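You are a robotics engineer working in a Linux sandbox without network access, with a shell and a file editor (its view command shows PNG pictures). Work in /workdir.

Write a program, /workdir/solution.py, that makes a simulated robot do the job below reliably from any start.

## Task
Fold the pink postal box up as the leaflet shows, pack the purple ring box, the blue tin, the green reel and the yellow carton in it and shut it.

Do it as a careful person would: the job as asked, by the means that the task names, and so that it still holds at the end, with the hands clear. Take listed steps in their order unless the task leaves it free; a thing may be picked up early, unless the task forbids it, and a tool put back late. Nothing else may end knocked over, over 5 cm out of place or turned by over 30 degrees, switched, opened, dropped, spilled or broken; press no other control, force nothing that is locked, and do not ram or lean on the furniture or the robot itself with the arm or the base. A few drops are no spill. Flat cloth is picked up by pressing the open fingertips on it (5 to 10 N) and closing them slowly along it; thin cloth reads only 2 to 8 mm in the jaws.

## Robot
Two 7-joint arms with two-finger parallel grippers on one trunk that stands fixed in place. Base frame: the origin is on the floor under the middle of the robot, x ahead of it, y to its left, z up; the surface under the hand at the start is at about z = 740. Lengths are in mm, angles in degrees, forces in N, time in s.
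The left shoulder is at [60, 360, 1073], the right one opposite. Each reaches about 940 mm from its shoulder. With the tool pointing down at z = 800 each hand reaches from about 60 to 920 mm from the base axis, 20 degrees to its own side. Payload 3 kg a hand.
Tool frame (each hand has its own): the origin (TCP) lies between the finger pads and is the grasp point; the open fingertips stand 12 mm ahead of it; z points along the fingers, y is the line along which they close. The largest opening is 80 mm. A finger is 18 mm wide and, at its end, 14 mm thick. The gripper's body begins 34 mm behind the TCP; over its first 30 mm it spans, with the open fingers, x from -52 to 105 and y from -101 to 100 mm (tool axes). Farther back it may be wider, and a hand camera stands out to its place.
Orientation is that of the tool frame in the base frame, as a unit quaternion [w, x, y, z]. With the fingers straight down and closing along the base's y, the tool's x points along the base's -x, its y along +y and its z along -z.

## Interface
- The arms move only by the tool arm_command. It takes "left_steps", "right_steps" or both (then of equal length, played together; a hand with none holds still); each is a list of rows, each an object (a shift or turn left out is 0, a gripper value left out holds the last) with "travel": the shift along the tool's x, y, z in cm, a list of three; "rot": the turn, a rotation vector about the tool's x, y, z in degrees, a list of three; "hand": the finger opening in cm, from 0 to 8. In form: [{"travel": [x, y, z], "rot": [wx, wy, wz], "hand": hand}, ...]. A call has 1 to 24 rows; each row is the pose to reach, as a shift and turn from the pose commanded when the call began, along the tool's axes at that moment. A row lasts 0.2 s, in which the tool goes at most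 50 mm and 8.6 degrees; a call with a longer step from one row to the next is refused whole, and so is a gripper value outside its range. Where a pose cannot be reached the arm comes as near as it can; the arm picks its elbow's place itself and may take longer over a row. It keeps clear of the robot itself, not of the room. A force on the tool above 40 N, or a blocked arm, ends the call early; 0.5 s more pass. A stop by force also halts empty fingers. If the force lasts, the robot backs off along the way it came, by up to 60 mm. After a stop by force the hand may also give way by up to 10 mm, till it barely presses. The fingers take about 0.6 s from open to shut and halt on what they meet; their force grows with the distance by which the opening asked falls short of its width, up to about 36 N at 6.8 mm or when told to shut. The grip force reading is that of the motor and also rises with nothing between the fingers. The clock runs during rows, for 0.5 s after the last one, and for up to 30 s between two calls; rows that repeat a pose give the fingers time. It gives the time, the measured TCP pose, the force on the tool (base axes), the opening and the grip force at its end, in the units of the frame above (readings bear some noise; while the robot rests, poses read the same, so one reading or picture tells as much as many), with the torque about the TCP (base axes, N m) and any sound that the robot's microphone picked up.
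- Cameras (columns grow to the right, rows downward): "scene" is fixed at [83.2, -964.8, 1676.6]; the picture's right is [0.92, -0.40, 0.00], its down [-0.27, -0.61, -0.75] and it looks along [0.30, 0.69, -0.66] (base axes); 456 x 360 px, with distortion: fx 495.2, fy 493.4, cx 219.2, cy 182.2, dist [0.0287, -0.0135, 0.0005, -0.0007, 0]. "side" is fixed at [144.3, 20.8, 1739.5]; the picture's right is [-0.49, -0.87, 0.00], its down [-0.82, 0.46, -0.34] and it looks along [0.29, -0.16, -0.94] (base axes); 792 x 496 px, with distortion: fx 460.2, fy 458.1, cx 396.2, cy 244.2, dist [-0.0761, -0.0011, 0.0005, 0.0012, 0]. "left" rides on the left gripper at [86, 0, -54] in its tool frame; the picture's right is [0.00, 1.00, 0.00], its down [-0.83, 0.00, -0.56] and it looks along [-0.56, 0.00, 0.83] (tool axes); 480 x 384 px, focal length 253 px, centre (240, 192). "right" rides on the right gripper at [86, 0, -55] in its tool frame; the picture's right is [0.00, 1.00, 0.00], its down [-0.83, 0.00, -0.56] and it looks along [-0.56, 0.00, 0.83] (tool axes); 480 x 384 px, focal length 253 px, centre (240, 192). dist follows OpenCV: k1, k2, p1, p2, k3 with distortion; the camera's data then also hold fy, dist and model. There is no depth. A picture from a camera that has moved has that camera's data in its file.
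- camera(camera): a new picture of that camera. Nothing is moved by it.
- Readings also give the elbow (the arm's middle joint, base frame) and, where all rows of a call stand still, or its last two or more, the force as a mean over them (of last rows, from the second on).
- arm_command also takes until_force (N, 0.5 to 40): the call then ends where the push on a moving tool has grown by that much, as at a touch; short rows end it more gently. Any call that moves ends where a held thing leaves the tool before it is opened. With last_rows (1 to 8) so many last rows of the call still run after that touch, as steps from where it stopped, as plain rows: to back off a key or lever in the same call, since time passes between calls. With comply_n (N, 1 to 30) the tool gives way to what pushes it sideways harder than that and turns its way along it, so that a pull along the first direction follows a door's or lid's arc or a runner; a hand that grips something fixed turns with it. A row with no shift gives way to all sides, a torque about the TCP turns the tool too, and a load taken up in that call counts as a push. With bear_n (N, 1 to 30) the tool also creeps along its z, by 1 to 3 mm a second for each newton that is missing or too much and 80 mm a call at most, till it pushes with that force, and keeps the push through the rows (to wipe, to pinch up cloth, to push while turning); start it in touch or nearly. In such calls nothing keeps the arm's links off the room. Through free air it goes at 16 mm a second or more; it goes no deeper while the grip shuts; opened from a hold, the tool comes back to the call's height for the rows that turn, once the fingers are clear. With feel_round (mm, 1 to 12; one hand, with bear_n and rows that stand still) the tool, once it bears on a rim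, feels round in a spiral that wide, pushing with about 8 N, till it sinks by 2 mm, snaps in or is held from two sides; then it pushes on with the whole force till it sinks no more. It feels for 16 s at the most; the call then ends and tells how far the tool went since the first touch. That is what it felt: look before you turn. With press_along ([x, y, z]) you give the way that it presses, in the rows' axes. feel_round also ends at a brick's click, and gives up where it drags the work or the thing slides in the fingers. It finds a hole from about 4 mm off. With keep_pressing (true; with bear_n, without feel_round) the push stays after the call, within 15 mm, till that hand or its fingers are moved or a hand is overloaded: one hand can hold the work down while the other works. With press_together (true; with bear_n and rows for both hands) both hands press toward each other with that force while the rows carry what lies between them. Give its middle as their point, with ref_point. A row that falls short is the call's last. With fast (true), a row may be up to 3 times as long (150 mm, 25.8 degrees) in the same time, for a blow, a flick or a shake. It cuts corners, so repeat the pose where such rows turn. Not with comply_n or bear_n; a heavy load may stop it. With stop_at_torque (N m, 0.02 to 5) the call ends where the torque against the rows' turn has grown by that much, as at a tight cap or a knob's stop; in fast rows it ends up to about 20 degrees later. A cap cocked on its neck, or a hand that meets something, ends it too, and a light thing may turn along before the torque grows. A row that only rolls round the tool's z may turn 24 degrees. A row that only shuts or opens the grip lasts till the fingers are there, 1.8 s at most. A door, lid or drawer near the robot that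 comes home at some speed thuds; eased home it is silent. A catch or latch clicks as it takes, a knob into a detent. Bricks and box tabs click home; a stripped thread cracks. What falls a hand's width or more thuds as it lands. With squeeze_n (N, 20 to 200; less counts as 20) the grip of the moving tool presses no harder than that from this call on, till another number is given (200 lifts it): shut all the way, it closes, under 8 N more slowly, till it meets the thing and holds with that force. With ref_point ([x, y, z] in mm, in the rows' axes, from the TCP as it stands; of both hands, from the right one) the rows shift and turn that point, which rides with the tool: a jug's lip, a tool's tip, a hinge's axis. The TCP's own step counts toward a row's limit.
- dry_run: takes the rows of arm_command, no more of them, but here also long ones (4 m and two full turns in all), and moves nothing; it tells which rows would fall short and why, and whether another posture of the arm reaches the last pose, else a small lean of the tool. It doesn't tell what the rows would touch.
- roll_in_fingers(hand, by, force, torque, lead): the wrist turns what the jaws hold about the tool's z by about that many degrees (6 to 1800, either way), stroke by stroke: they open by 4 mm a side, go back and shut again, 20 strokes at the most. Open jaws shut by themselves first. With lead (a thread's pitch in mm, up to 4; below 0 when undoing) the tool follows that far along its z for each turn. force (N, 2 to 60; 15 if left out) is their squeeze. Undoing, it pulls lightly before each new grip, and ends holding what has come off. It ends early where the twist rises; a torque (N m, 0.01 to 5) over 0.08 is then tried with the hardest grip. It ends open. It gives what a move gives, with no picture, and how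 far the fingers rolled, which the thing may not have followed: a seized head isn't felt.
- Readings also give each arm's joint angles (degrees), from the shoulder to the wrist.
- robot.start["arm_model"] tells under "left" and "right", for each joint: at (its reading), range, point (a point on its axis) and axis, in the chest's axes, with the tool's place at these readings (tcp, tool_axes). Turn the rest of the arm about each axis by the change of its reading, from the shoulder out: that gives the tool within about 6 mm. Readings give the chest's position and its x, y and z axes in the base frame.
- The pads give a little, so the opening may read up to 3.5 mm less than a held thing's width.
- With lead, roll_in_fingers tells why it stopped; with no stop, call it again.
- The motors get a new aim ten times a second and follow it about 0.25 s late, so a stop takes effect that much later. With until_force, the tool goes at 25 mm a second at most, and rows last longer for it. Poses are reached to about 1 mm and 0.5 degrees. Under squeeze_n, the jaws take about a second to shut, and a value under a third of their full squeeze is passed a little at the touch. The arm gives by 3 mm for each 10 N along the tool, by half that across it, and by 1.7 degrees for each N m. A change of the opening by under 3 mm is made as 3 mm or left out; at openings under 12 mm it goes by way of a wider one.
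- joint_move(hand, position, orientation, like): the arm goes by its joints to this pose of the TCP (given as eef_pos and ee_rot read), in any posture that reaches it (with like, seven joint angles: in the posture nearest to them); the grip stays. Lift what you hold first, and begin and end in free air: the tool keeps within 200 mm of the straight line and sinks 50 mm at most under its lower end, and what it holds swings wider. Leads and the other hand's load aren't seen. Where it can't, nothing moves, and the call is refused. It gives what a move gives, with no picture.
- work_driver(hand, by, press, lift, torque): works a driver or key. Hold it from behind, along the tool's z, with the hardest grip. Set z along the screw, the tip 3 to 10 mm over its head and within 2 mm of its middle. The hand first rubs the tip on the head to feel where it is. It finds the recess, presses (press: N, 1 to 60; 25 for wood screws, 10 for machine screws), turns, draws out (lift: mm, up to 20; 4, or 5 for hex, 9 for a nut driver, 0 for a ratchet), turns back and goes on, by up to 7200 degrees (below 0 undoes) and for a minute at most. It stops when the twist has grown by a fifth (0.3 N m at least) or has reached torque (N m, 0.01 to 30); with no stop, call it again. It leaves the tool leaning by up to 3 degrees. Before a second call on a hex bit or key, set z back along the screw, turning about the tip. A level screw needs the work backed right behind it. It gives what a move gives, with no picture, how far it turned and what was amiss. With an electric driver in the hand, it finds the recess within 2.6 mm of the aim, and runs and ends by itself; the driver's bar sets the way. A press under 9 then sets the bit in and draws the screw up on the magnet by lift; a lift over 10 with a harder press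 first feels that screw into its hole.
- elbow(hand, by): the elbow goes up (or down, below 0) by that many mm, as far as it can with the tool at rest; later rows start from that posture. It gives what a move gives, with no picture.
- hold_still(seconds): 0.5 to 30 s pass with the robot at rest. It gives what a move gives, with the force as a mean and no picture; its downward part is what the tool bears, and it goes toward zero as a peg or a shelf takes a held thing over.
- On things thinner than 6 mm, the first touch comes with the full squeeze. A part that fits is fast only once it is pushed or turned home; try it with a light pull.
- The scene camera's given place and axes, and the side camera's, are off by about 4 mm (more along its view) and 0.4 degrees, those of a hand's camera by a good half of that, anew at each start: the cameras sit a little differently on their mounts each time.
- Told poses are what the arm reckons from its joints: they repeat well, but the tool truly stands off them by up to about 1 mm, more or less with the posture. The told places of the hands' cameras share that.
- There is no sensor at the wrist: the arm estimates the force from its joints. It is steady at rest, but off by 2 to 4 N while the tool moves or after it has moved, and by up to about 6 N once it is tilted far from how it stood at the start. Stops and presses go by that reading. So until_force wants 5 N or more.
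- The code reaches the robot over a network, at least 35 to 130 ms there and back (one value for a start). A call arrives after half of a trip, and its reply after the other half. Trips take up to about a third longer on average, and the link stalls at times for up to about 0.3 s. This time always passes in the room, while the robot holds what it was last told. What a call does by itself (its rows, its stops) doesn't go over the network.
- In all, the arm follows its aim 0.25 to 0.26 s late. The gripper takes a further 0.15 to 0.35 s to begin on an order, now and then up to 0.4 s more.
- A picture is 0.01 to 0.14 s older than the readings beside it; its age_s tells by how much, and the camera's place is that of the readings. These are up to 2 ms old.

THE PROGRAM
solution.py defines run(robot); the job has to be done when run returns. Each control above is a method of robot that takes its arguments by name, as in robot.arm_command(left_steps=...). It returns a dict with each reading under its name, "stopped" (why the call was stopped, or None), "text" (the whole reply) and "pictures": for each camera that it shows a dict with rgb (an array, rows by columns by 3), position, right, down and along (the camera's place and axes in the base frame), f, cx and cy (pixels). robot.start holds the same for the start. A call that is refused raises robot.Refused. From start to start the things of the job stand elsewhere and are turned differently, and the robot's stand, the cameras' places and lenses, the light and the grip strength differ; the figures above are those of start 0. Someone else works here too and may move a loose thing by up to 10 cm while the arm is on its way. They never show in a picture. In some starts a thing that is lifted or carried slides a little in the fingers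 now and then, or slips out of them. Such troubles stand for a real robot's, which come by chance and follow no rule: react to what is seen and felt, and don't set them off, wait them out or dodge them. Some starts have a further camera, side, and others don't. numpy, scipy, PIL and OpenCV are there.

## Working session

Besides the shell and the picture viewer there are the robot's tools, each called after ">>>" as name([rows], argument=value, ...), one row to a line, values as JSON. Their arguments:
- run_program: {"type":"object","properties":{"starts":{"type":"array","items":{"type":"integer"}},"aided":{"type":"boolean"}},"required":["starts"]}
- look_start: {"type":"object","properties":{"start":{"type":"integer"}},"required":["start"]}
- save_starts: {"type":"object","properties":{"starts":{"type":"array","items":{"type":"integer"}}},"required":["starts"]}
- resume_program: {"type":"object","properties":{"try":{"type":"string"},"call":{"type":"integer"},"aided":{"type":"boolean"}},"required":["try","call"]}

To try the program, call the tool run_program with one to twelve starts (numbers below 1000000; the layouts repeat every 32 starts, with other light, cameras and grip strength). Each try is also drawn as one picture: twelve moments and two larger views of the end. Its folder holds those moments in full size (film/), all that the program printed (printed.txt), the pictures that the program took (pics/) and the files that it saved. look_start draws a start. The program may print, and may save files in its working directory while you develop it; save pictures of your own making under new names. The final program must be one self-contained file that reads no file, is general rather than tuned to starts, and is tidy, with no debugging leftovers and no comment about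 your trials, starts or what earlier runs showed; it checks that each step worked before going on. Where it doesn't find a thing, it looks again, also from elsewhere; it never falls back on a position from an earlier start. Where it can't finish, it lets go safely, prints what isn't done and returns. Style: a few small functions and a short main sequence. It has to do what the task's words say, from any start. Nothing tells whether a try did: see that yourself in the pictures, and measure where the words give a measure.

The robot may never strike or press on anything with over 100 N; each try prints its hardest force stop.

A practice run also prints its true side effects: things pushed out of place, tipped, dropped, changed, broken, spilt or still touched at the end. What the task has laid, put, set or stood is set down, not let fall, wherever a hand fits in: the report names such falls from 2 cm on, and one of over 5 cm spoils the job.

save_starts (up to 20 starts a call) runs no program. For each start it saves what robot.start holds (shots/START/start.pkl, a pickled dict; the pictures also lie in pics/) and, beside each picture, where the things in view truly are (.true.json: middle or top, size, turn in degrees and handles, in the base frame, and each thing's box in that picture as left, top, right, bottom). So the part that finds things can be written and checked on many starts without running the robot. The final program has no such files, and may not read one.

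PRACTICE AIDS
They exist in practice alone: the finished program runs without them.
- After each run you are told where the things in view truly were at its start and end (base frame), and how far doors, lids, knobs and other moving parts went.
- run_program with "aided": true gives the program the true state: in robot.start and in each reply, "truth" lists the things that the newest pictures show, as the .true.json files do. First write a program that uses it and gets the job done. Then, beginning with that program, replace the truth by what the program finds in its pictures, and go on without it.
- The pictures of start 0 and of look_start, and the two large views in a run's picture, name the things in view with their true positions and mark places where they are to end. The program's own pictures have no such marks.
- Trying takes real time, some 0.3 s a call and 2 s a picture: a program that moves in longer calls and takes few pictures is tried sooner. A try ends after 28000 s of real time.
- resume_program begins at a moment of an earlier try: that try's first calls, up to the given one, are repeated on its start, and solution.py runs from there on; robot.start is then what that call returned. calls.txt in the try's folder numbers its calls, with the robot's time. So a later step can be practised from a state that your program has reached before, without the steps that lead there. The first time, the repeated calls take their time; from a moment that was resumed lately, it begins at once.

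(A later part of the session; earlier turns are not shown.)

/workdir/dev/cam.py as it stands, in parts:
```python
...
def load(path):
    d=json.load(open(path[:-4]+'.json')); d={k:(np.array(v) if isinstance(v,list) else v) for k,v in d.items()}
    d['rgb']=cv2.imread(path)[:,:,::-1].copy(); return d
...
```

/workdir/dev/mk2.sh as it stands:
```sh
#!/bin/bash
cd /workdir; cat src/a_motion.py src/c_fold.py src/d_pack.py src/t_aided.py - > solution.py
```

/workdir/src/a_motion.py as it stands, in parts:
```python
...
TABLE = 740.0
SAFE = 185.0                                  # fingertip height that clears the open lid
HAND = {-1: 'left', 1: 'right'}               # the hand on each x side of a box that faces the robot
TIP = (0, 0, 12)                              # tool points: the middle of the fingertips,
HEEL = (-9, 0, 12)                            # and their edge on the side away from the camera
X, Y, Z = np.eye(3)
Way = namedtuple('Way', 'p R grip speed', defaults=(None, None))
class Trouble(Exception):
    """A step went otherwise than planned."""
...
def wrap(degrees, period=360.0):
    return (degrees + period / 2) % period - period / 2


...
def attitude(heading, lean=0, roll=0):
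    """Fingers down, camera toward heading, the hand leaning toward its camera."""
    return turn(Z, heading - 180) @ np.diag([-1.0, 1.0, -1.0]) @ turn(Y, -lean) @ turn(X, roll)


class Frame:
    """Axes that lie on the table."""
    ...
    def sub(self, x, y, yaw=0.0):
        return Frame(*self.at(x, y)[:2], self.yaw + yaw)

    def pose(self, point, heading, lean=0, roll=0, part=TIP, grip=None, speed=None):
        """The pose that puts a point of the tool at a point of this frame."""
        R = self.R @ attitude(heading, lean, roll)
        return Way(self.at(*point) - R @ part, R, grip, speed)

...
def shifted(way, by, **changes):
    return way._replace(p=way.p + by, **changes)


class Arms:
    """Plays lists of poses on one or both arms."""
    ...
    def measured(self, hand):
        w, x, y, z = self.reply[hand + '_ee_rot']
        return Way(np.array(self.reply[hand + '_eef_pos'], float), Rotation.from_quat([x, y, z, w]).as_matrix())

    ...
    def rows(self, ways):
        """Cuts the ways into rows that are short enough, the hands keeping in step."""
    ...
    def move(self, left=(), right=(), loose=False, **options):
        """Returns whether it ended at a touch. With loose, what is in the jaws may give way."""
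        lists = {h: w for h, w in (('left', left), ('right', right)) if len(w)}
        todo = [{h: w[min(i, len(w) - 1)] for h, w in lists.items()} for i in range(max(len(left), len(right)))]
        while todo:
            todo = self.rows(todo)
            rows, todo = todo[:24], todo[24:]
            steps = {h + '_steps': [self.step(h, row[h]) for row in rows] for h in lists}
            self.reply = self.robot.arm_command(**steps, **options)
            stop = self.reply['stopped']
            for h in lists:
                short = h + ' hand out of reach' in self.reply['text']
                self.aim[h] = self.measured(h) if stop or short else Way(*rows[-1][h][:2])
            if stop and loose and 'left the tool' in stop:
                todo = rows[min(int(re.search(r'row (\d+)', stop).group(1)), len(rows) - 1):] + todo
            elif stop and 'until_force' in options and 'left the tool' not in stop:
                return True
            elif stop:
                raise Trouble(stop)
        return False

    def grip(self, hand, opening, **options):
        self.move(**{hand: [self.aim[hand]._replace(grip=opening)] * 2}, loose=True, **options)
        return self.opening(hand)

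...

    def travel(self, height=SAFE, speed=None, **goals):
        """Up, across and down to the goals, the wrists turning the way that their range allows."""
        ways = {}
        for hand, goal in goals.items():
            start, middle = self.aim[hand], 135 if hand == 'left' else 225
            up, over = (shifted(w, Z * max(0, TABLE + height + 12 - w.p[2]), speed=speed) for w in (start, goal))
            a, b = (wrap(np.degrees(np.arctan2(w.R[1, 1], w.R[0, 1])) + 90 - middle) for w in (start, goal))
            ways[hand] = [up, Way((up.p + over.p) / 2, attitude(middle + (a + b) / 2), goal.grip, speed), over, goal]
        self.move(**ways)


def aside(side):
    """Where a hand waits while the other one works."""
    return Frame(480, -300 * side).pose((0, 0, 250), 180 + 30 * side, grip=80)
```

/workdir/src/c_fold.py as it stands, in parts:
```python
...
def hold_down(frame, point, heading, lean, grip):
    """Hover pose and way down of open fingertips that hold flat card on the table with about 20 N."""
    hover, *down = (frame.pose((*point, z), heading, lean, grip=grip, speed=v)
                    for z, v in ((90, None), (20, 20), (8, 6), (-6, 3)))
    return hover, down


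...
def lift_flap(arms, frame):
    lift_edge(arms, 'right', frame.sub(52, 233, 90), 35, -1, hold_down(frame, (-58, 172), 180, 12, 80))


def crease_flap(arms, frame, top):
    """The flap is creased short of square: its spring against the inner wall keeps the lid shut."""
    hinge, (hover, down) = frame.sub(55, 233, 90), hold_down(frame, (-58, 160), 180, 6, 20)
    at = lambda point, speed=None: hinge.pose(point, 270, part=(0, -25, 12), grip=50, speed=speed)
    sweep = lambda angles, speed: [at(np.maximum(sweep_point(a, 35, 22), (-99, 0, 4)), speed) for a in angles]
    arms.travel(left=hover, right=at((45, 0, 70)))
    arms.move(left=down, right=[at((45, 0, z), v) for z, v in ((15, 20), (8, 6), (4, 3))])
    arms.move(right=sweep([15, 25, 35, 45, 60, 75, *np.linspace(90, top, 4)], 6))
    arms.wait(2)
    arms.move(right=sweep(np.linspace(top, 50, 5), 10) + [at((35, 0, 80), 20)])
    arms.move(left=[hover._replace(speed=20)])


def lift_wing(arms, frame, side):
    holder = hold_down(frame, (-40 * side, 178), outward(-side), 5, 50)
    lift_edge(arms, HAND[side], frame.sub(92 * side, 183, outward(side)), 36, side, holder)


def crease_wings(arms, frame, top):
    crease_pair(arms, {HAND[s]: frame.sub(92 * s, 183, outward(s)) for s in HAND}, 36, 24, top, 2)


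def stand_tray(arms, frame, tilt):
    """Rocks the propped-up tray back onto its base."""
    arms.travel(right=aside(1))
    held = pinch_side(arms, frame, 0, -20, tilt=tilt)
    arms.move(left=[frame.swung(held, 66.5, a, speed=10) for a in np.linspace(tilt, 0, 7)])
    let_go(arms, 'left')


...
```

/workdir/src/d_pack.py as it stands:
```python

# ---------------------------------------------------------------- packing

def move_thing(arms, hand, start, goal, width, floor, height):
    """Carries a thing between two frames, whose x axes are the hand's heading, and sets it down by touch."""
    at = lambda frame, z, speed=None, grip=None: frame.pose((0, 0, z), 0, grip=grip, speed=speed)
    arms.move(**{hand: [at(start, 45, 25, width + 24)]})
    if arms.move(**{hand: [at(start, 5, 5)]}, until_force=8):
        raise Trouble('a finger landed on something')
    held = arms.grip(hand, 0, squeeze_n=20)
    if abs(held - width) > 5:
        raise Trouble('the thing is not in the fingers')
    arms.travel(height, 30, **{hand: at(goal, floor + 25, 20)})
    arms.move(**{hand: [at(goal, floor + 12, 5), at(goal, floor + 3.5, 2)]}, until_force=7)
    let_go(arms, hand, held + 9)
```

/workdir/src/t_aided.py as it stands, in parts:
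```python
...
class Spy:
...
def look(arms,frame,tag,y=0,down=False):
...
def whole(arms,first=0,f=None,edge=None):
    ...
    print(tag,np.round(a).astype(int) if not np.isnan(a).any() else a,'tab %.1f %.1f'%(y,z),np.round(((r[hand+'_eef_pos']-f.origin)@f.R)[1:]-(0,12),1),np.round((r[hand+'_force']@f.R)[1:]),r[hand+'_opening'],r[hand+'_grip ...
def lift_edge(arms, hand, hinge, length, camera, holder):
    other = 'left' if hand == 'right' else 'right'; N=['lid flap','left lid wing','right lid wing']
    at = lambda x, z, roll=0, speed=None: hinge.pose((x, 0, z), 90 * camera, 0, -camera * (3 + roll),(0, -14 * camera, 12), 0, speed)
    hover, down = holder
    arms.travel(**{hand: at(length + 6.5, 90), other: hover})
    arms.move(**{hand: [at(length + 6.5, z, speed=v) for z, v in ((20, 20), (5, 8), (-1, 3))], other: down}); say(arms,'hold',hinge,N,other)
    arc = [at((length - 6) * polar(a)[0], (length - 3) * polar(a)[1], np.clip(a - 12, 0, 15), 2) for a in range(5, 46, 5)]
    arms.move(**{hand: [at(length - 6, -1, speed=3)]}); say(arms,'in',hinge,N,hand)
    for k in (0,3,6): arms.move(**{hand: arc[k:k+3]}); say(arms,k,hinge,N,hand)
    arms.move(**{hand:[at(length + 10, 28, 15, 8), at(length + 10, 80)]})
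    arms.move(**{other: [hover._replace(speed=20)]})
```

```bash
cd /workdir; python3 - <<'E'
s=open('src/a_motion.py').read()
a=s.index("            stop = self.reply['stopped']"); b=s.index("    def grip(")
s=s[:a]+'''            stop, short = self.reply['stopped'], 'out of reach' in self.reply['text']
            for h in lists:
                self.aim[h] = self.measured(h) if stop or short else Way(*rows[-1][h][:2])
            if stop and loose and 'left the tool' in stop:
                todo = rows[min(int(re.search(r'row (\\d+)', stop).group(1)), len(rows) - 1):] + todo
            elif stop and 'until_force' in options and 'left the tool' not in stop:
                return True
            elif stop:
                raise Trouble(stop)
            elif short and max(np.linalg.norm(self.aim[h].p - rows[-1][h].p) for h in lists) > 4:
                raise Trouble('a pose is out of reach')
        return False

'''+s[b:]
a=s.index("    def travel("); b=s.index("def aside(")
s=s[:a]+'''    def travel(self, height=SAFE, speed=None, **goals):
        """Up, across and down. The wrists turn the way that their range allows, where the hands are far apart."""
        apart = lambda poses: np.linalg.norm(poses['left'].p[:2] - poses['right'].p[:2])
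        closing, ways = apart({**self.aim, **goals}) < apart(self.aim), {}
        for hand, goal in goals.items():
            start, middle = self.aim[hand], 135 if hand == 'left' else 225
            up, over = (shifted(w, Z * max(0, TABLE + height + 12 - w.p[2]), speed=speed) for w in (start, goal))
            a, b = (wrap(np.degrees(np.arctan2(w.R[1, 1], w.R[0, 1])) + 90 - middle) for w in (start, goal))
            half = attitude(middle + (a + b) / 2) if abs(a - b) > 90 else up.R
            turning = [Way((up if closing else over).p, R, goal.grip, speed) for R in (up.R, half, goal.R)]
            ways[hand] = [up, *turning, over, goal]
        self.move(**ways)


'''+s[b:]
open('src/a_motion.py','w').write(s)
s=open('src/t_aided.py').read()
s=s[:s.index("def lift_edge(")]
open('src/t_aided.py','w').write(s)
E
dev/mk2.sh <<'E'
def run(robot):
    arms=Arms(Spy(robot)); f=Frame(503.5,-17.5,-90.4); edge=400
    f,A,tilt=look(arms,f,'back',110)
    crease_flap(arms,f,150); f,A,tilt=look(arms,f,'flap',110)
    for s in HAND: lift_wing(arms,f,s); f,A,tilt=look(arms,f,'lift wing',110)
    crease_wings(arms,f,172); f,A,tilt=look(arms,f,'wings',110)
    stand_tray(arms,f,tilt); f,A,tilt=look(arms,f,'stood',40)
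    whole(arms,7,f,edge)
E
```

```text
(no output)
```

>>> resume_program(try="053_start22", call=170, aided=true)

```text
start 22: the program crashed; ended at 363 s after 4 calls; force stops 0; side effects: none; picture: runs/054_start22/film.png
truly, at the start (base frame, mm): pink postal box middle [580.0, -26.0, 741.0], turned -88.0 degrees; purple ring box middle [626.0, 265.0, 755.0], turned -69.0 degrees; pink postal box inside top [581.0, -26.0, 743.0], turned -88.0 degrees; blue tin middle [763.0, 136.0, 751.0], turned -147.0 degrees; green reel middle [684.0, -227.0, 750.0], turned -128.0 degrees; yellow carton middle [505.0, -239.0, 751.0], turned 91.0 degrees; pink postal box right front ear middle [494.0, -147.0, 741.0], turned to -0.0 degrees (shut 90.0, open 0.0); pink postal box right side middle [584.0, -144.0, 741.0], turned to 0.0 degrees (shut 90.0, open 0.0); pink postal box left back ear middle [662.0, 96.0, 741.0], turned to 0.0 degrees (shut 90.0, open 0.0); pink postal box left side middle [575.0, 92.0, 741.0], turned to 0.0 degrees (shut 90.0, open 0.0); pink postal box left lid wing middle [749.0, 89.0, 741.0], turned to 0.0 degrees (shut 90.0, open 0.0); pink postal box right back ear middle [672.0, -140.0, 741.0], turned to 0.0 degrees (shut 90.0, open 0.0); pink postal box left front ear middle [485.0, 88.0, 741.0], turned to -0.0 degrees (shut 90.0, open 0.0); pink postal box front wall middle [491.0, -29.0, 741.0], turned to -0.0 degrees (shut 90.0, open 0.0); pink postal box wall top middle [467.0, -30.0, 741.0], turned to -0.0 degrees (shut 90.0, open 0.0); pink postal box inner wall middle [442.0, -31.0, 741.0], turned to 0.0 degrees (shut 90.0, open 0.0)
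truly, at the end (base frame, mm): pink postal box middle [514.0, -18.0, 777.0], turned -90.0 degrees; purple ring box middle [671.0, 309.0, 755.0], turned -90.0 degrees; pink postal box inside top [516.0, -18.0, 777.0], turned -90.0 degrees; blue tin middle [570.0, 380.0, 751.0], turned -147.0 degrees; green reel middle [669.0, -350.0, 750.0], turned -128.0 degrees; yellow carton middle [470.0, -351.0, 751.0], turned 90.0 degrees; pink postal box left back ear middle [579.0, 54.0, 761.0], turned to 89.1 degrees (shut 90.0, open 0.0); pink postal box left side middle [525.0, 78.0, 795.0], turned to 91.2 degrees (shut 90.0, open 0.0); pink postal box lid flap middle [753.0, -18.0, 746.0], turned to 14.8 degrees (shut 90.0, open 0.0); pink postal box left lid wing middle [678.0, 90.0, 742.0], turned to 0.7 degrees (shut 90.0, open 0.0); pink postal box lid middle [675.0, -18.0, 742.0], turned to -0.0 degrees (shut 90.0, open 0.0); pink postal box wall top middle [483.0, -18.0, 847.0], turned to 84.4 degrees (shut 90.0, open 0.0); pink postal box back wall middle [592.0, -18.0, 742.0], turned to 32.0 degrees (shut 90.0, open 0.0); pink postal box right lid wing middle [677.0, -126.0, 742.0], turned to 0.2 degrees (shut 90.0, open 0.0); pink postal box inner wall middle [475.0, -17.0, 828.0], turned to 94.6 degrees (shut 90.0, open 0.0); pink postal box front wall middle [468.0, -17.0, 831.0], turned to 89.3 degrees (shut 90.0, open 0.0)
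truly, parts that move: pink postal box right front ear turns from 90 (shut) to 0 (open) degrees: -0 at the start, -0 to -0 on the way, -0 at the end; pink postal box right side turns from 90 (shut) to 0 (open) degrees: 0 at the start, 0 to 88.9 on the way, 88.9 at the end; pink postal box left back ear turns from 90 (shut) to 0 (open) degrees: 0 at the start, 0 to 89.1 on the way, 89.1 at the end; pink postal box left side turns from 90 (shut) to 0 (open) degrees: 0 at the start, 0 to 91.2 on the way, 91.2 at the end; pink postal box left lid wing turns from 90 (shut) to 0 (open) degrees: 0 at the start, 0 to 0.7 on the way, 0.7 at the end; pink postal box right back ear turns from 90 (shut) to 0 (open) degrees: 0 at the start, 0 to 89.1 on the way, 89.1 at the end; pink postal box left front ear turns from 90 (shut) to 0 (open) degrees: -0 at the start, -0 to -0 on the way, -0 at the end; pink postal box front wall turns from 90 (shut) to 0 (open) degrees: -0 at the start, -0 to 89.3 on the way, 89.3 at the end
#3 back t358 [503.5 -17.5] -90.4 32 bw32 fw89 iw95 lbe89 ls91 rbe89 rs89 wt84
 #4 left hand out of reach, approached as far as the arm can: row 11 (row 11: the arm would meet the other arm; short by 4.0 mm and 0.0 degrees)
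Traceback (most recent call last):
  File "solution.py", line 511, in run
    crease_flap(arms,f,150); f,A,tilt=look(arms,f,'flap',110)
    ~~~~~~~~~~~^^^^^^^^^^^^
  File "solution.py", line 344, in crease_flap
    arms.travel(left=hover, right=at((45, 0, 70)))
    ~~~~~~~~~~~^^^^^^^^^^^^^^^^^^^^^^^^^^^^^^^^^^^
  File "solution.py", line 145, in travel
    self.move(**ways)
    ~~~~~~~~~^^^^^^^^
  File "solution.py", line 124, in move
    raise Trouble('a pose is out of reach')
<run_path>.Trouble: a pose is out of reach
```

```bash
cd /workdir; python3 - <<'E'
s=open('src/c_fold.py').read()
s=s.replace("hold_down(frame, (-58, 172), 180, 12, 80)","hold_down(frame, (-55, 172), 180, 18, 80)")
s=s.replace("frame.sub(55, 233, 90), hold_down(frame, (-58, 160), 180, 6, 20)","frame.sub(45, 233, 90), hold_down(frame, (-45, 155), 180, 18, 30)")
s=s.replace("at = lambda point, speed=None: hinge.pose(point, 270, part=(0, -25, 12), grip=50, speed=speed)","at = lambda point, speed=None: hinge.pose(point, 270, 12, part=(9, -25, 12), grip=50, speed=speed)")
s=s.replace("    hover, *down = (frame.pose((*point, z), heading, lean, grip=grip, speed=v)","    hover, *down = (frame.pose((*point, z), heading, lean, part=TOE, grip=grip, speed=v)")
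open('src/c_fold.py','w').write(s)
s=open('src/a_motion.py').read()
s=s.replace("HEEL = (-9, 0, 12)                            # and their edge on the side away from the camera","TOE, HEEL = (9, 0, 12), (-9, 0, 12)           # and their edges toward and away from the camera")
open('src/a_motion.py','w').write(s)
E
python3 - <<'E'
import sys; sys.path.insert(0,'/workdir')
exec(open('/workdir/src/a_motion.py').read())
R=attitude(0,20); print(R@[9,0,12],R@[-9,0,12],R@[0,0,-100])
E
dev/mk2.sh <<'E'
def run(robot):
    arms=Arms(Spy(robot)); f=Frame(503.5,-17.5,-90.4); edge=400
    f,A,tilt=look(arms,f,'back',110)
    crease_flap(arms,f,150); f,A,tilt=look(arms,f,'flap',110)
    for s in HAND: lift_wing(arms,f,s); f,A,tilt=look(arms,f,'lift wing',110)
    crease_wings(arms,f,172); f,A,tilt=look(arms,f,'wings',110)
    stand_tray(arms,f,tilt); f,A,tilt=look(arms,f,'stood',40)
    whole(arms,7,f,edge)
E
```

```text
[ 4.35299187e+00  5.33087756e-16 -1.43544927e+01] [-1.25614753e+01 -1.53833705e-15 -8.19813016e+00] [3.42020143e+01 4.18853874e-15 9.39692621e+01]
```

>>> resume_program(try="053_start22", call=170, aided=true)

```text
start 22: the program ran to its end; ended at 670 s after 130 calls; force stops 0; side effects: none; picture: runs/055_start22/film.png
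truly, at the start (base frame, mm): pink postal box middle [580.0, -26.0, 741.0], turned -88.0 degrees; purple ring box middle [626.0, 265.0, 755.0], turned -69.0 degrees; pink postal box inside top [581.0, -26.0, 743.0], turned -88.0 degrees; blue tin middle [763.0, 136.0, 751.0], turned -147.0 degrees; green reel middle [684.0, -227.0, 750.0], turned -128.0 degrees; yellow carton middle [505.0, -239.0, 751.0], turned 91.0 degrees; pink postal box right front ear middle [494.0, -147.0, 741.0], turned to -0.0 degrees (shut 90.0, open 0.0); pink postal box right side middle [584.0, -144.0, 741.0], turned to 0.0 degrees (shut 90.0, open 0.0); pink postal box left back ear middle [662.0, 96.0, 741.0], turned to 0.0 degrees (shut 90.0, open 0.0); pink postal box left side middle [575.0, 92.0, 741.0], turned to 0.0 degrees (shut 90.0, open 0.0); pink postal box left lid wing middle [749.0, 89.0, 741.0], turned to 0.0 degrees (shut 90.0, open 0.0); pink postal box right back ear middle [672.0, -140.0, 741.0], turned to 0.0 degrees (shut 90.0, open 0.0); pink postal box left front ear middle [485.0, 88.0, 741.0], turned to -0.0 degrees (shut 90.0, open 0.0); pink postal box front wall middle [491.0, -29.0, 741.0], turned to -0.0 degrees (shut 90.0, open 0.0); pink postal box wall top middle [467.0, -30.0, 741.0], turned to -0.0 degrees (shut 90.0, open 0.0); pink postal box inner wall middle [442.0, -31.0, 741.0], turned to 0.0 degrees (shut 90.0, open 0.0)
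truly, at the end (base frame, mm): pink postal box middle [516.0, -20.0, 741.0], turned 0.0 degrees; pink postal box inside top [516.0, -18.0, 743.0], turned 0.0 degrees; blue tin middle [480.0, 5.0, 754.0], turned -57.0 degrees; yellow carton middle [550.0, -47.0, 754.0], turned 178.0 degrees; pink postal box wall top middle [516.0, -84.0, 785.0], turned to 84.4 degrees (shut 90.0, open 0.0); pink postal box lid flap middle [516.0, -75.0, 776.0], turned to 89.1 degrees (shut 90.0, open 0.0); pink postal box left back ear middle [443.0, 43.0, 763.0], turned to 89.3 degrees (shut 90.0, open 0.0); pink postal box back wall middle [515.0, 48.0, 763.0], turned to 86.7 degrees (shut 90.0, open 0.0); pink postal box front wall middle [516.0, -87.0, 763.0], turned to 89.3 degrees (shut 90.0, open 0.0); pink postal box lid middle [516.0, -12.0, 789.0], turned to 89.3 degrees (shut 90.0, open 0.0); pink postal box left lid wing middle [425.0, -17.0, 773.0], turned to 93.4 degrees (shut 90.0, open 0.0); pink postal box right back ear middle [588.0, 44.0, 763.0], turned to 89.3 degrees (shut 90.0, open 0.0); pink postal box left side middle [419.0, -20.0, 763.0], turned to 90.1 degrees (shut 90.0, open 0.0); pink postal box right lid wing middle [606.0, -16.0, 773.0], turned to 95.3 degrees (shut 90.0, open 0.0); pink postal box right side middle [612.0, -19.0, 763.0], turned to 89.5 degrees (shut 90.0, open 0.0)
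truly, parts that move: pink postal box right front ear turns from 90 (shut) to 0 (open) degrees: -0 at the start, -0 to -0 on the way, -0 at the end; pink postal box right side turns from 90 (shut) to 0 (open) degrees: 0 at the start, 0 to 89.5 on the way, 89.5 at the end; pink postal box left back ear turns from 90 (shut) to 0 (open) degrees: 0 at the start, 0 to 90.1 on the way, 89.3 at the end; pink postal box left side turns from 90 (shut) to 0 (open) degrees: 0 at the start, 0 to 91.2 on the way, 90.1 at the end; pink postal box left lid wing turns from 90 (shut) to 0 (open) degrees: 0 at the start, 0 to 165.4 on the way, 93.4 at the end; pink postal box right back ear turns from 90 (shut) to 0 (open) degrees: 0 at the start, 0 to 90.6 on the way, 89.3 at the end; pink postal box left front ear turns from 90 (shut) to 0 (open) degrees: -0 at the start, -0 to 89.6 on the way, 89.5 at the end; pink postal box front wall turns from 90 (shut) to 0 (open) degrees: -0 at the start, -0 to 89.3 on the way, 89.3 at the end
#3 back t358 [503.5 -17.5] -90.4 32 bw32 fw89 iw95 lbe89 ls91 rbe89 rs89 wt84
#12 flap t381 [503.5 -17.2] -90.2 32 lf77
#20 lift wing t407 [504.5 -17.5] -90.4 32 llw6
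#28 lift wing t431 [504.7 -17.3] -90.6 32 rlw10
#38 wings t454 [504.7 -19.3] -90.3 32 llw94 rlw96
#48 stood t477 [506.1 -18.7] -90.0 0 
#51 ready t480 [506.1 -18.7] -90.0 0 
#65 purple ring box t512 [506.1 -18.7] -90.0 0 
#79 blue tin t547 [506.1 -18.7] -90.0 0 
#93 green reel t578 [506.1 -18.7] -90.0 0 
 #102 stopped in row 8 (right hand): the force on the tool changed by as much as was asked; the commanded pose now lies on the row's line, as far along as the tool got
#107 yellow carton t611 [506.1 -18.7] -90.0 0 
#117 turned t636 [515.8 -19.7] 0.2 0 lfe90
#130 shut t669 [515.6 -19.9] 0.2 0 bw87 lf89 lid89
[('prb', array([-36., -22.,  18.])), ('bt', array([-36.,  25.,  14.])), ('gr', array([36., 18., 13.])), ('yc', array([ 34., -27.,  14.]))]
```

View /workdir/runs/055_start22/film.png

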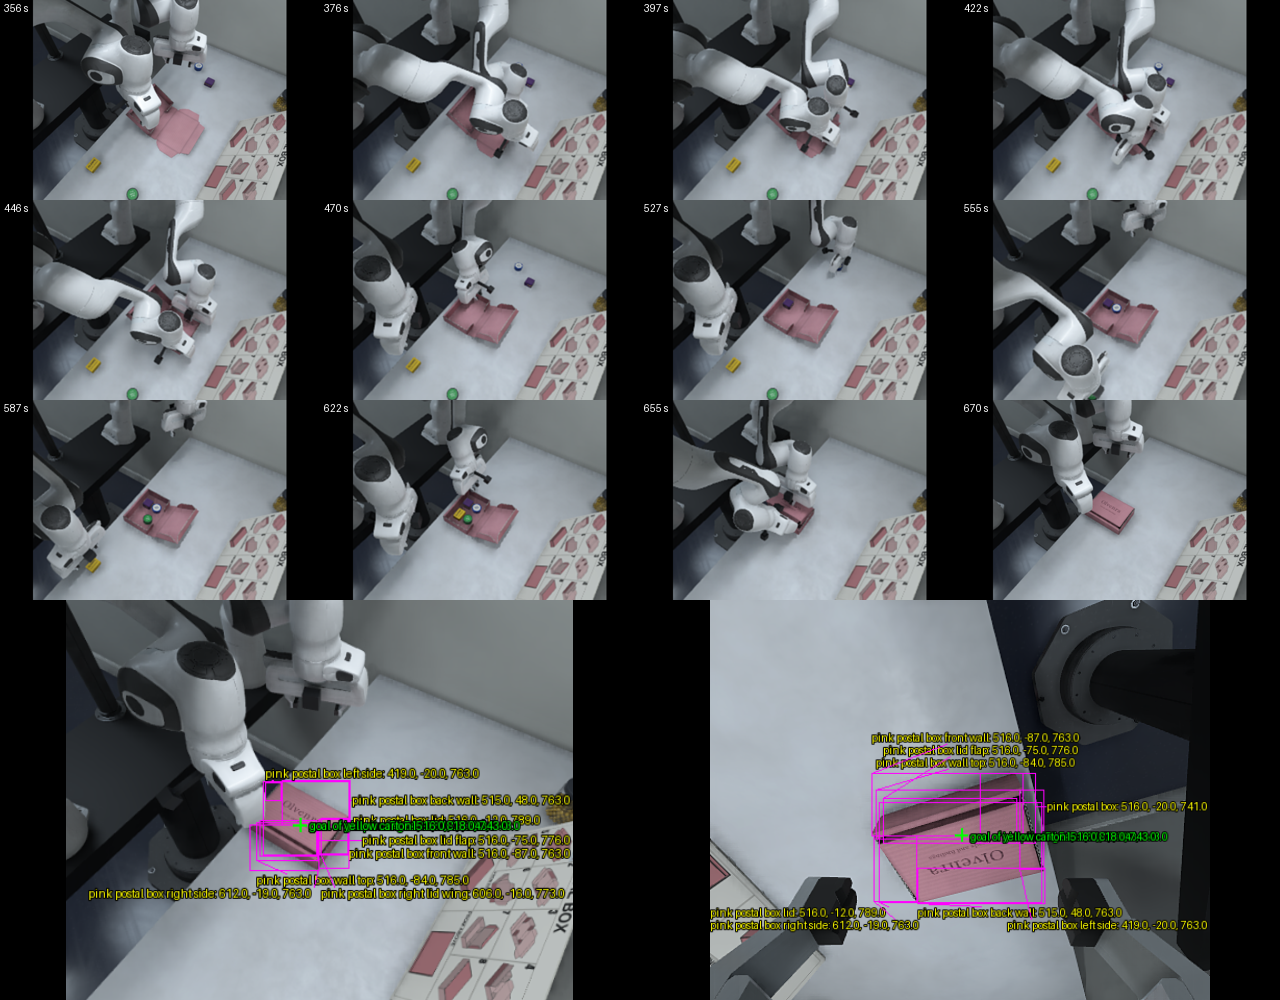

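```bash
cd /workdir
cat dev/mont.py; ls runs/046_start22/pics | grep png | tr '\n' ' '; ls runs/055_start22/pics | grep png | tr '\n' ' '
```

```text
import sys,cv2,numpy as np,glob,os
# usage: mont.py out cols scale rot files...
out,cols,sc,rot=sys.argv[1],int(sys.argv[2]),float(sys.argv[3]),int(sys.argv[4]); fs=sys.argv[5:]
ims=[]
for f in fs:
    im=cv2.imread(f)
    if rot and ('left' in f or 'right' in f): im=im[::-1,::-1].copy()
    im=cv2.resize(im,None,fx=sc,fy=sc,interpolation=cv2.INTER_CUBIC)
    cv2.putText(im,os.path.basename(f)[:-4],(3,14),0,0.5,(0,255,255),1); ims.append(im)
H=max(i.shape[0] for i in ims);W=max(i.shape[1] for i in ims)
ims=[cv2.copyMakeBorder(i,0,H-i.shape[0],0,W-i.shape[1],cv2.BORDER_CONSTANT) for i in ims]
while len(ims)%cols: ims.append(np.zeros_like(ims[0]))
cv2.imwrite(out,np.vstack([np.hstack(ims[i:i+cols]) for i in range(0,len(ims),cols)]))
000_left.png 000_right.png 000_scene.png 000_side.png 002_left.png 003_right.png 004_scene.png 005_side.png 007_left.png 008_right.png 012_left.png 021_side.png 025_left.png 034_side.png 037_right.png 047_side.png 050_right.png 059_side.png 062_left.png 063_right.png 070_left.png 071_right.png 081_left.png 082_right.png 091_left.png 092_right.png 102_left.png 103_right.png 119_left.png 120_right.png 135_left.png 136_right.png 140_left.png 141_right.png 213_right.png 215_left.png 216_right.png 225_left.png 226_right.png 234_left.png 235_right.png 243_left.png 244_right.png 254_left.png 255_right.png 265_left.png 266_right.png 268_left.png 269_right.png 272_left.png 283_left.png 284_right.png 287_left.png 298_left.png 299_right.png 303_right.png 313_left.png 314_right.png 318_right.png 328_left.png 329_right.png 339_left.png 340_right.png 353_left.png 354_right.png 
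```

```bash
cd /workdir; a=runs/046_start22/pics; b=runs/055_start22/pics; python3 dev/mont.py pics/m.png 4 0.8 0 $a/070_left.png $a/071_right.png $a/102_left.png $a/103_right.png $a/140_left.png $a/141_right.png $b/215_left.png $b/216_right.png $b/254_left.png $b/255_right.png $b/328_left.png $b/329_right.png $b/339_left.png $b/340_right.png $b/353_left.png $b/354_right.png
```

```text
(no output)
```

View /workdir/pics/m.png

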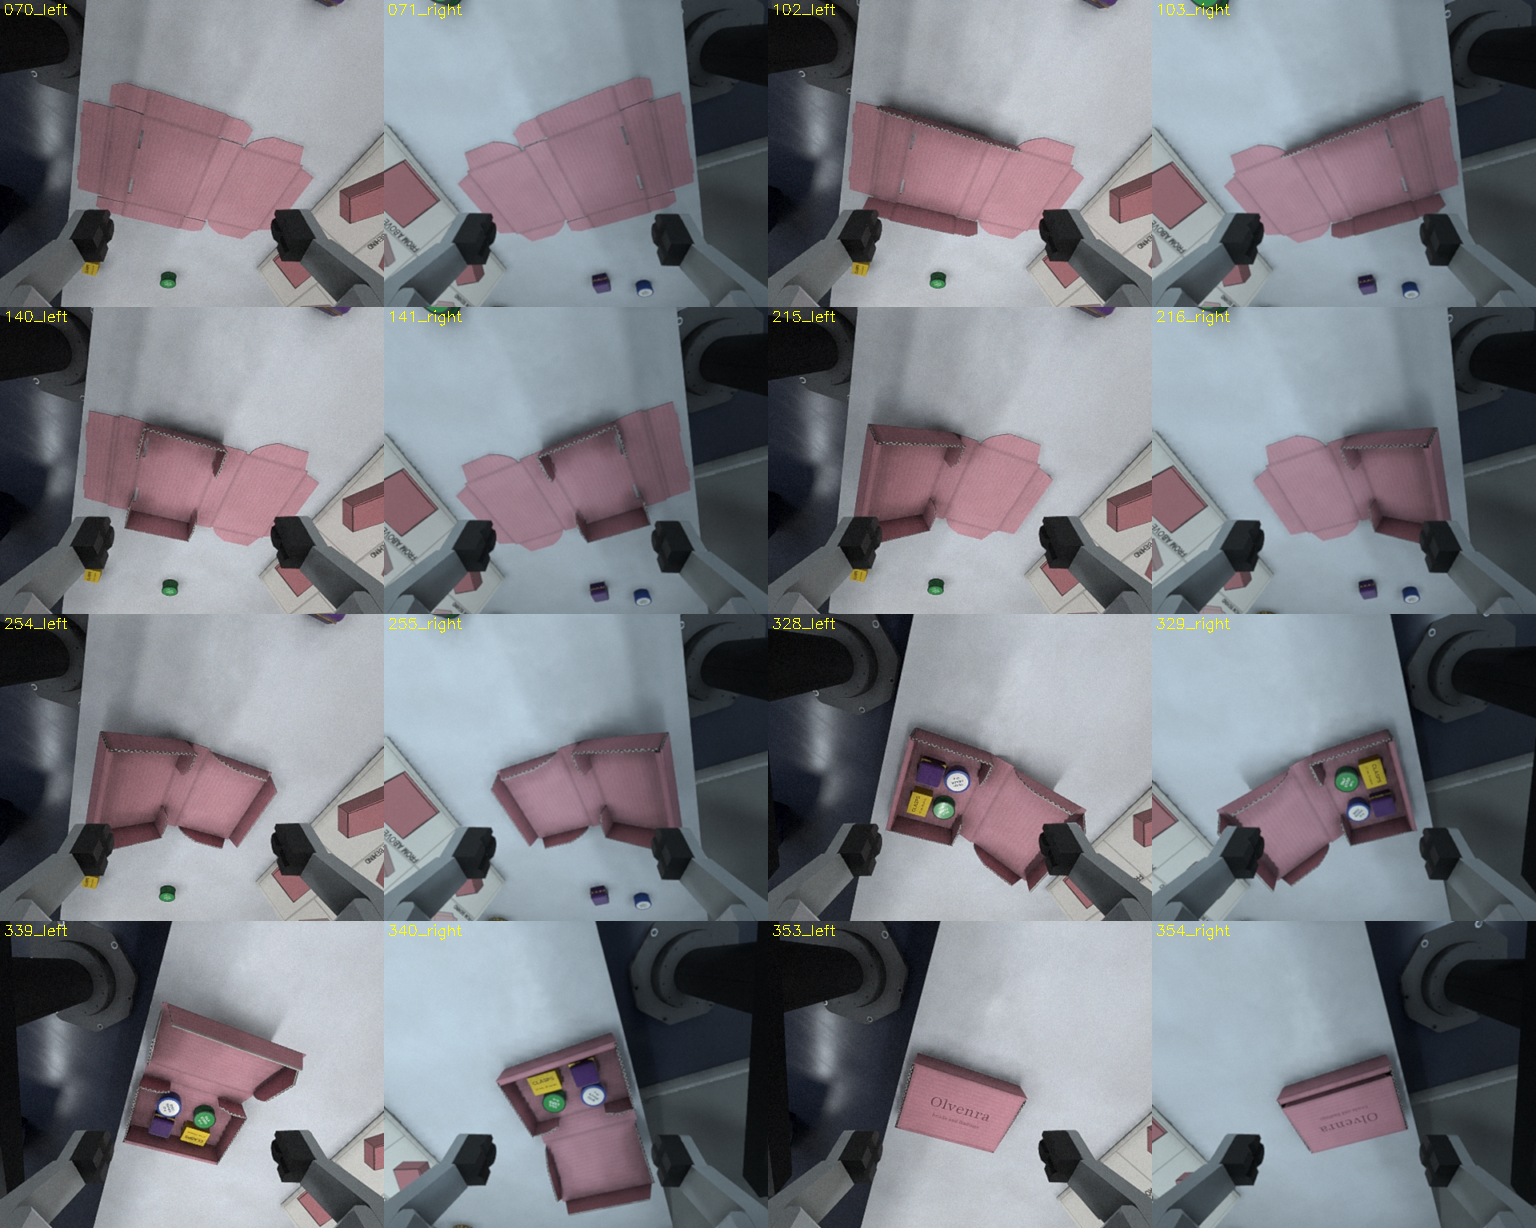

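```bash
cd /workdir; a=runs/046_start22/pics; b=runs/046_start21/pics; python3 dev/mont.py pics/m.png 4 0.8 0 $a/002_left.png $a/003_right.png $a/012_left.png $a/037_right.png $b/002_left.png $b/003_right.png $b/007_left.png $b/008_right.png
python3 - <<'E'
import json,glob,collections
S=collections.defaultdict(set)
for s in range(32):
    T={}
    for f in glob.glob(f'/workdir/shots/{s}/pics/*.true.json'):
        d=json.load(open(f)); d=d if isinstance(d,list) else d.get('things') or d.get('truth') or list(d.values())[0]
        for t in d: T[t['name']]=t
    for n,t in T.items(): S[n].add(tuple(t.get('size',())))
    print(s,[ (int(T[n]['centre'][0]),int(T[n]['centre'][1]))+((int(T[n]['yaw']),) if 'postal' in n else ()) for n in ('pink postal box','purple ring box','blue tin','green reel','yellow carton') if n in T])
for n,v in S.items(): print(n,list(v)[:3],len(v))
E
```

```text
0 [(536, 4, 148), (364, 81), (540, 237), (667, -336), (492, -375)]
1 [(623, -41, 20), (762, 187), (607, 340), (792, -214), (679, -282)]
2 [(584, -102, -86), (642, 178), (477, 88), (698, -291), (736, -432)]
3 [(600, 7, -142), (592, 327), (767, 236), (799, -314), (453, -238)]
4 [(614, 24, -121), (570, 290), (651, 247), (591, -263), (788, -359)]
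5 [(525, 31, -83), (405, 237), (617, 287), (665, -171), (522, -178)]
6 [(593, 82, -69), (565, 356), (756, 346), (676, -307), (538, -225)]
7 [(527, 108, -91), (491, 382), (610, 371), (488, -201), (714, -155)]
8 [(585, -9, -73), (489, 214), (615, 203), (533, -275), (623, -383)]
9 [(645, -126, -112), (767, 63), (644, 134), (572, -339), (775, -373)]
10 [(528, 72, -89), (607, 267), (440, 408), (603, -119), (423, -202)]
11 [(491, 171, 90), (351, 405), (525, 491), (631, -110), (722, 53)]
12 [(640, -90, -4), (478, 301), (693, 337), (488, -240), (630, -319)]
13 [(707, -173, 49), (695, 125), (719, 204), (628, -411), (539, -349)]
14 [(600, -32, -85), (639, 250), (808, 219), (537, -234), (706, -256)]
15 [(538, -22, -64), (507, 201), (623, 260), (559, -257), (488, -427)]
16 [(537, -146, -94), (636, 58), (612, 184), (546, -335), (645, -336)]
17 [(598, 66, -83), (458, 253), (761, 478), (717, -141), (575, -221)]
18 [(553, -151, -79), (574, 59), (807, 254), (513, -455), (774, -406)]
19 [(670, 46, 76), (538, 281), (819, 208), (588, -171), (514, -269)]
20 [(607, -99, -95), (691, 208), (736, 125), (616, -460), (706, -287)]
21 [(452, -53, -123), (601, 225), (713, 70), (375, -304), (499, -426)]
22 [(580, -26, -88), (626, 265), (763, 136), (684, -227), (505, -239)]
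23 [(618, -105, -114), (695, 182), (503, 89), (768, -376), (662, -354)]
24 [(526, -56, -91), (663, 149), (442, 159), (584, -327), (425, -323)]
25 [(665, 10, 24), (687, 357), (819, 317), (673, -314), (827, -201)]
26 [(512, 18, -89), (513, 344), (573, 216), (392, -168), (551, -172)]
27 [(584, 134, -101), (779, 333), (560, 361), (574, -98), (801, -105)]
28 [(513, 78, -89), (757, 338), (436, 341), (679, -207), (491, -124)]
29 [(593, -1, -103), (597, 196), (742, 238), (536, -200), (724, -290)]
30 [(605, 4, -66), (470, 244), (698, 271), (566, -213), (553, -348)]
31 [(610, 4, -66), (631, 290), (516, 243), (659, -208), (646, -296)]
pink postal box [(193.0, 133.0, 3.0)] 1
purple ring box [(42.0, 42.0, 30.0)] 1
pink postal box inside [(166.0, 96.0)] 1
blue tin [(45.0, 45.0, 23.0)] 1
green reel [(44.0, 44.0, 20.0)] 1
yellow carton [(50.0, 36.0, 22.0)] 1
pink postal box inner wall [()] 1
pink postal box wall top [()] 1
pink postal box front wall [()] 1
pink postal box right front ear [()] 1
pink postal box left front ear [()] 1
pink postal box left lid wing [()] 1
pink postal box right side [()] 1
pink postal box lid flap [()] 1
pink postal box lid [()] 1
pink postal box left side [()] 1
pink postal box right lid wing [()] 1
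pink postal box left back ear [()] 1
pink postal box right back ear [()] 1
pink postal box back wall [()] 1
```

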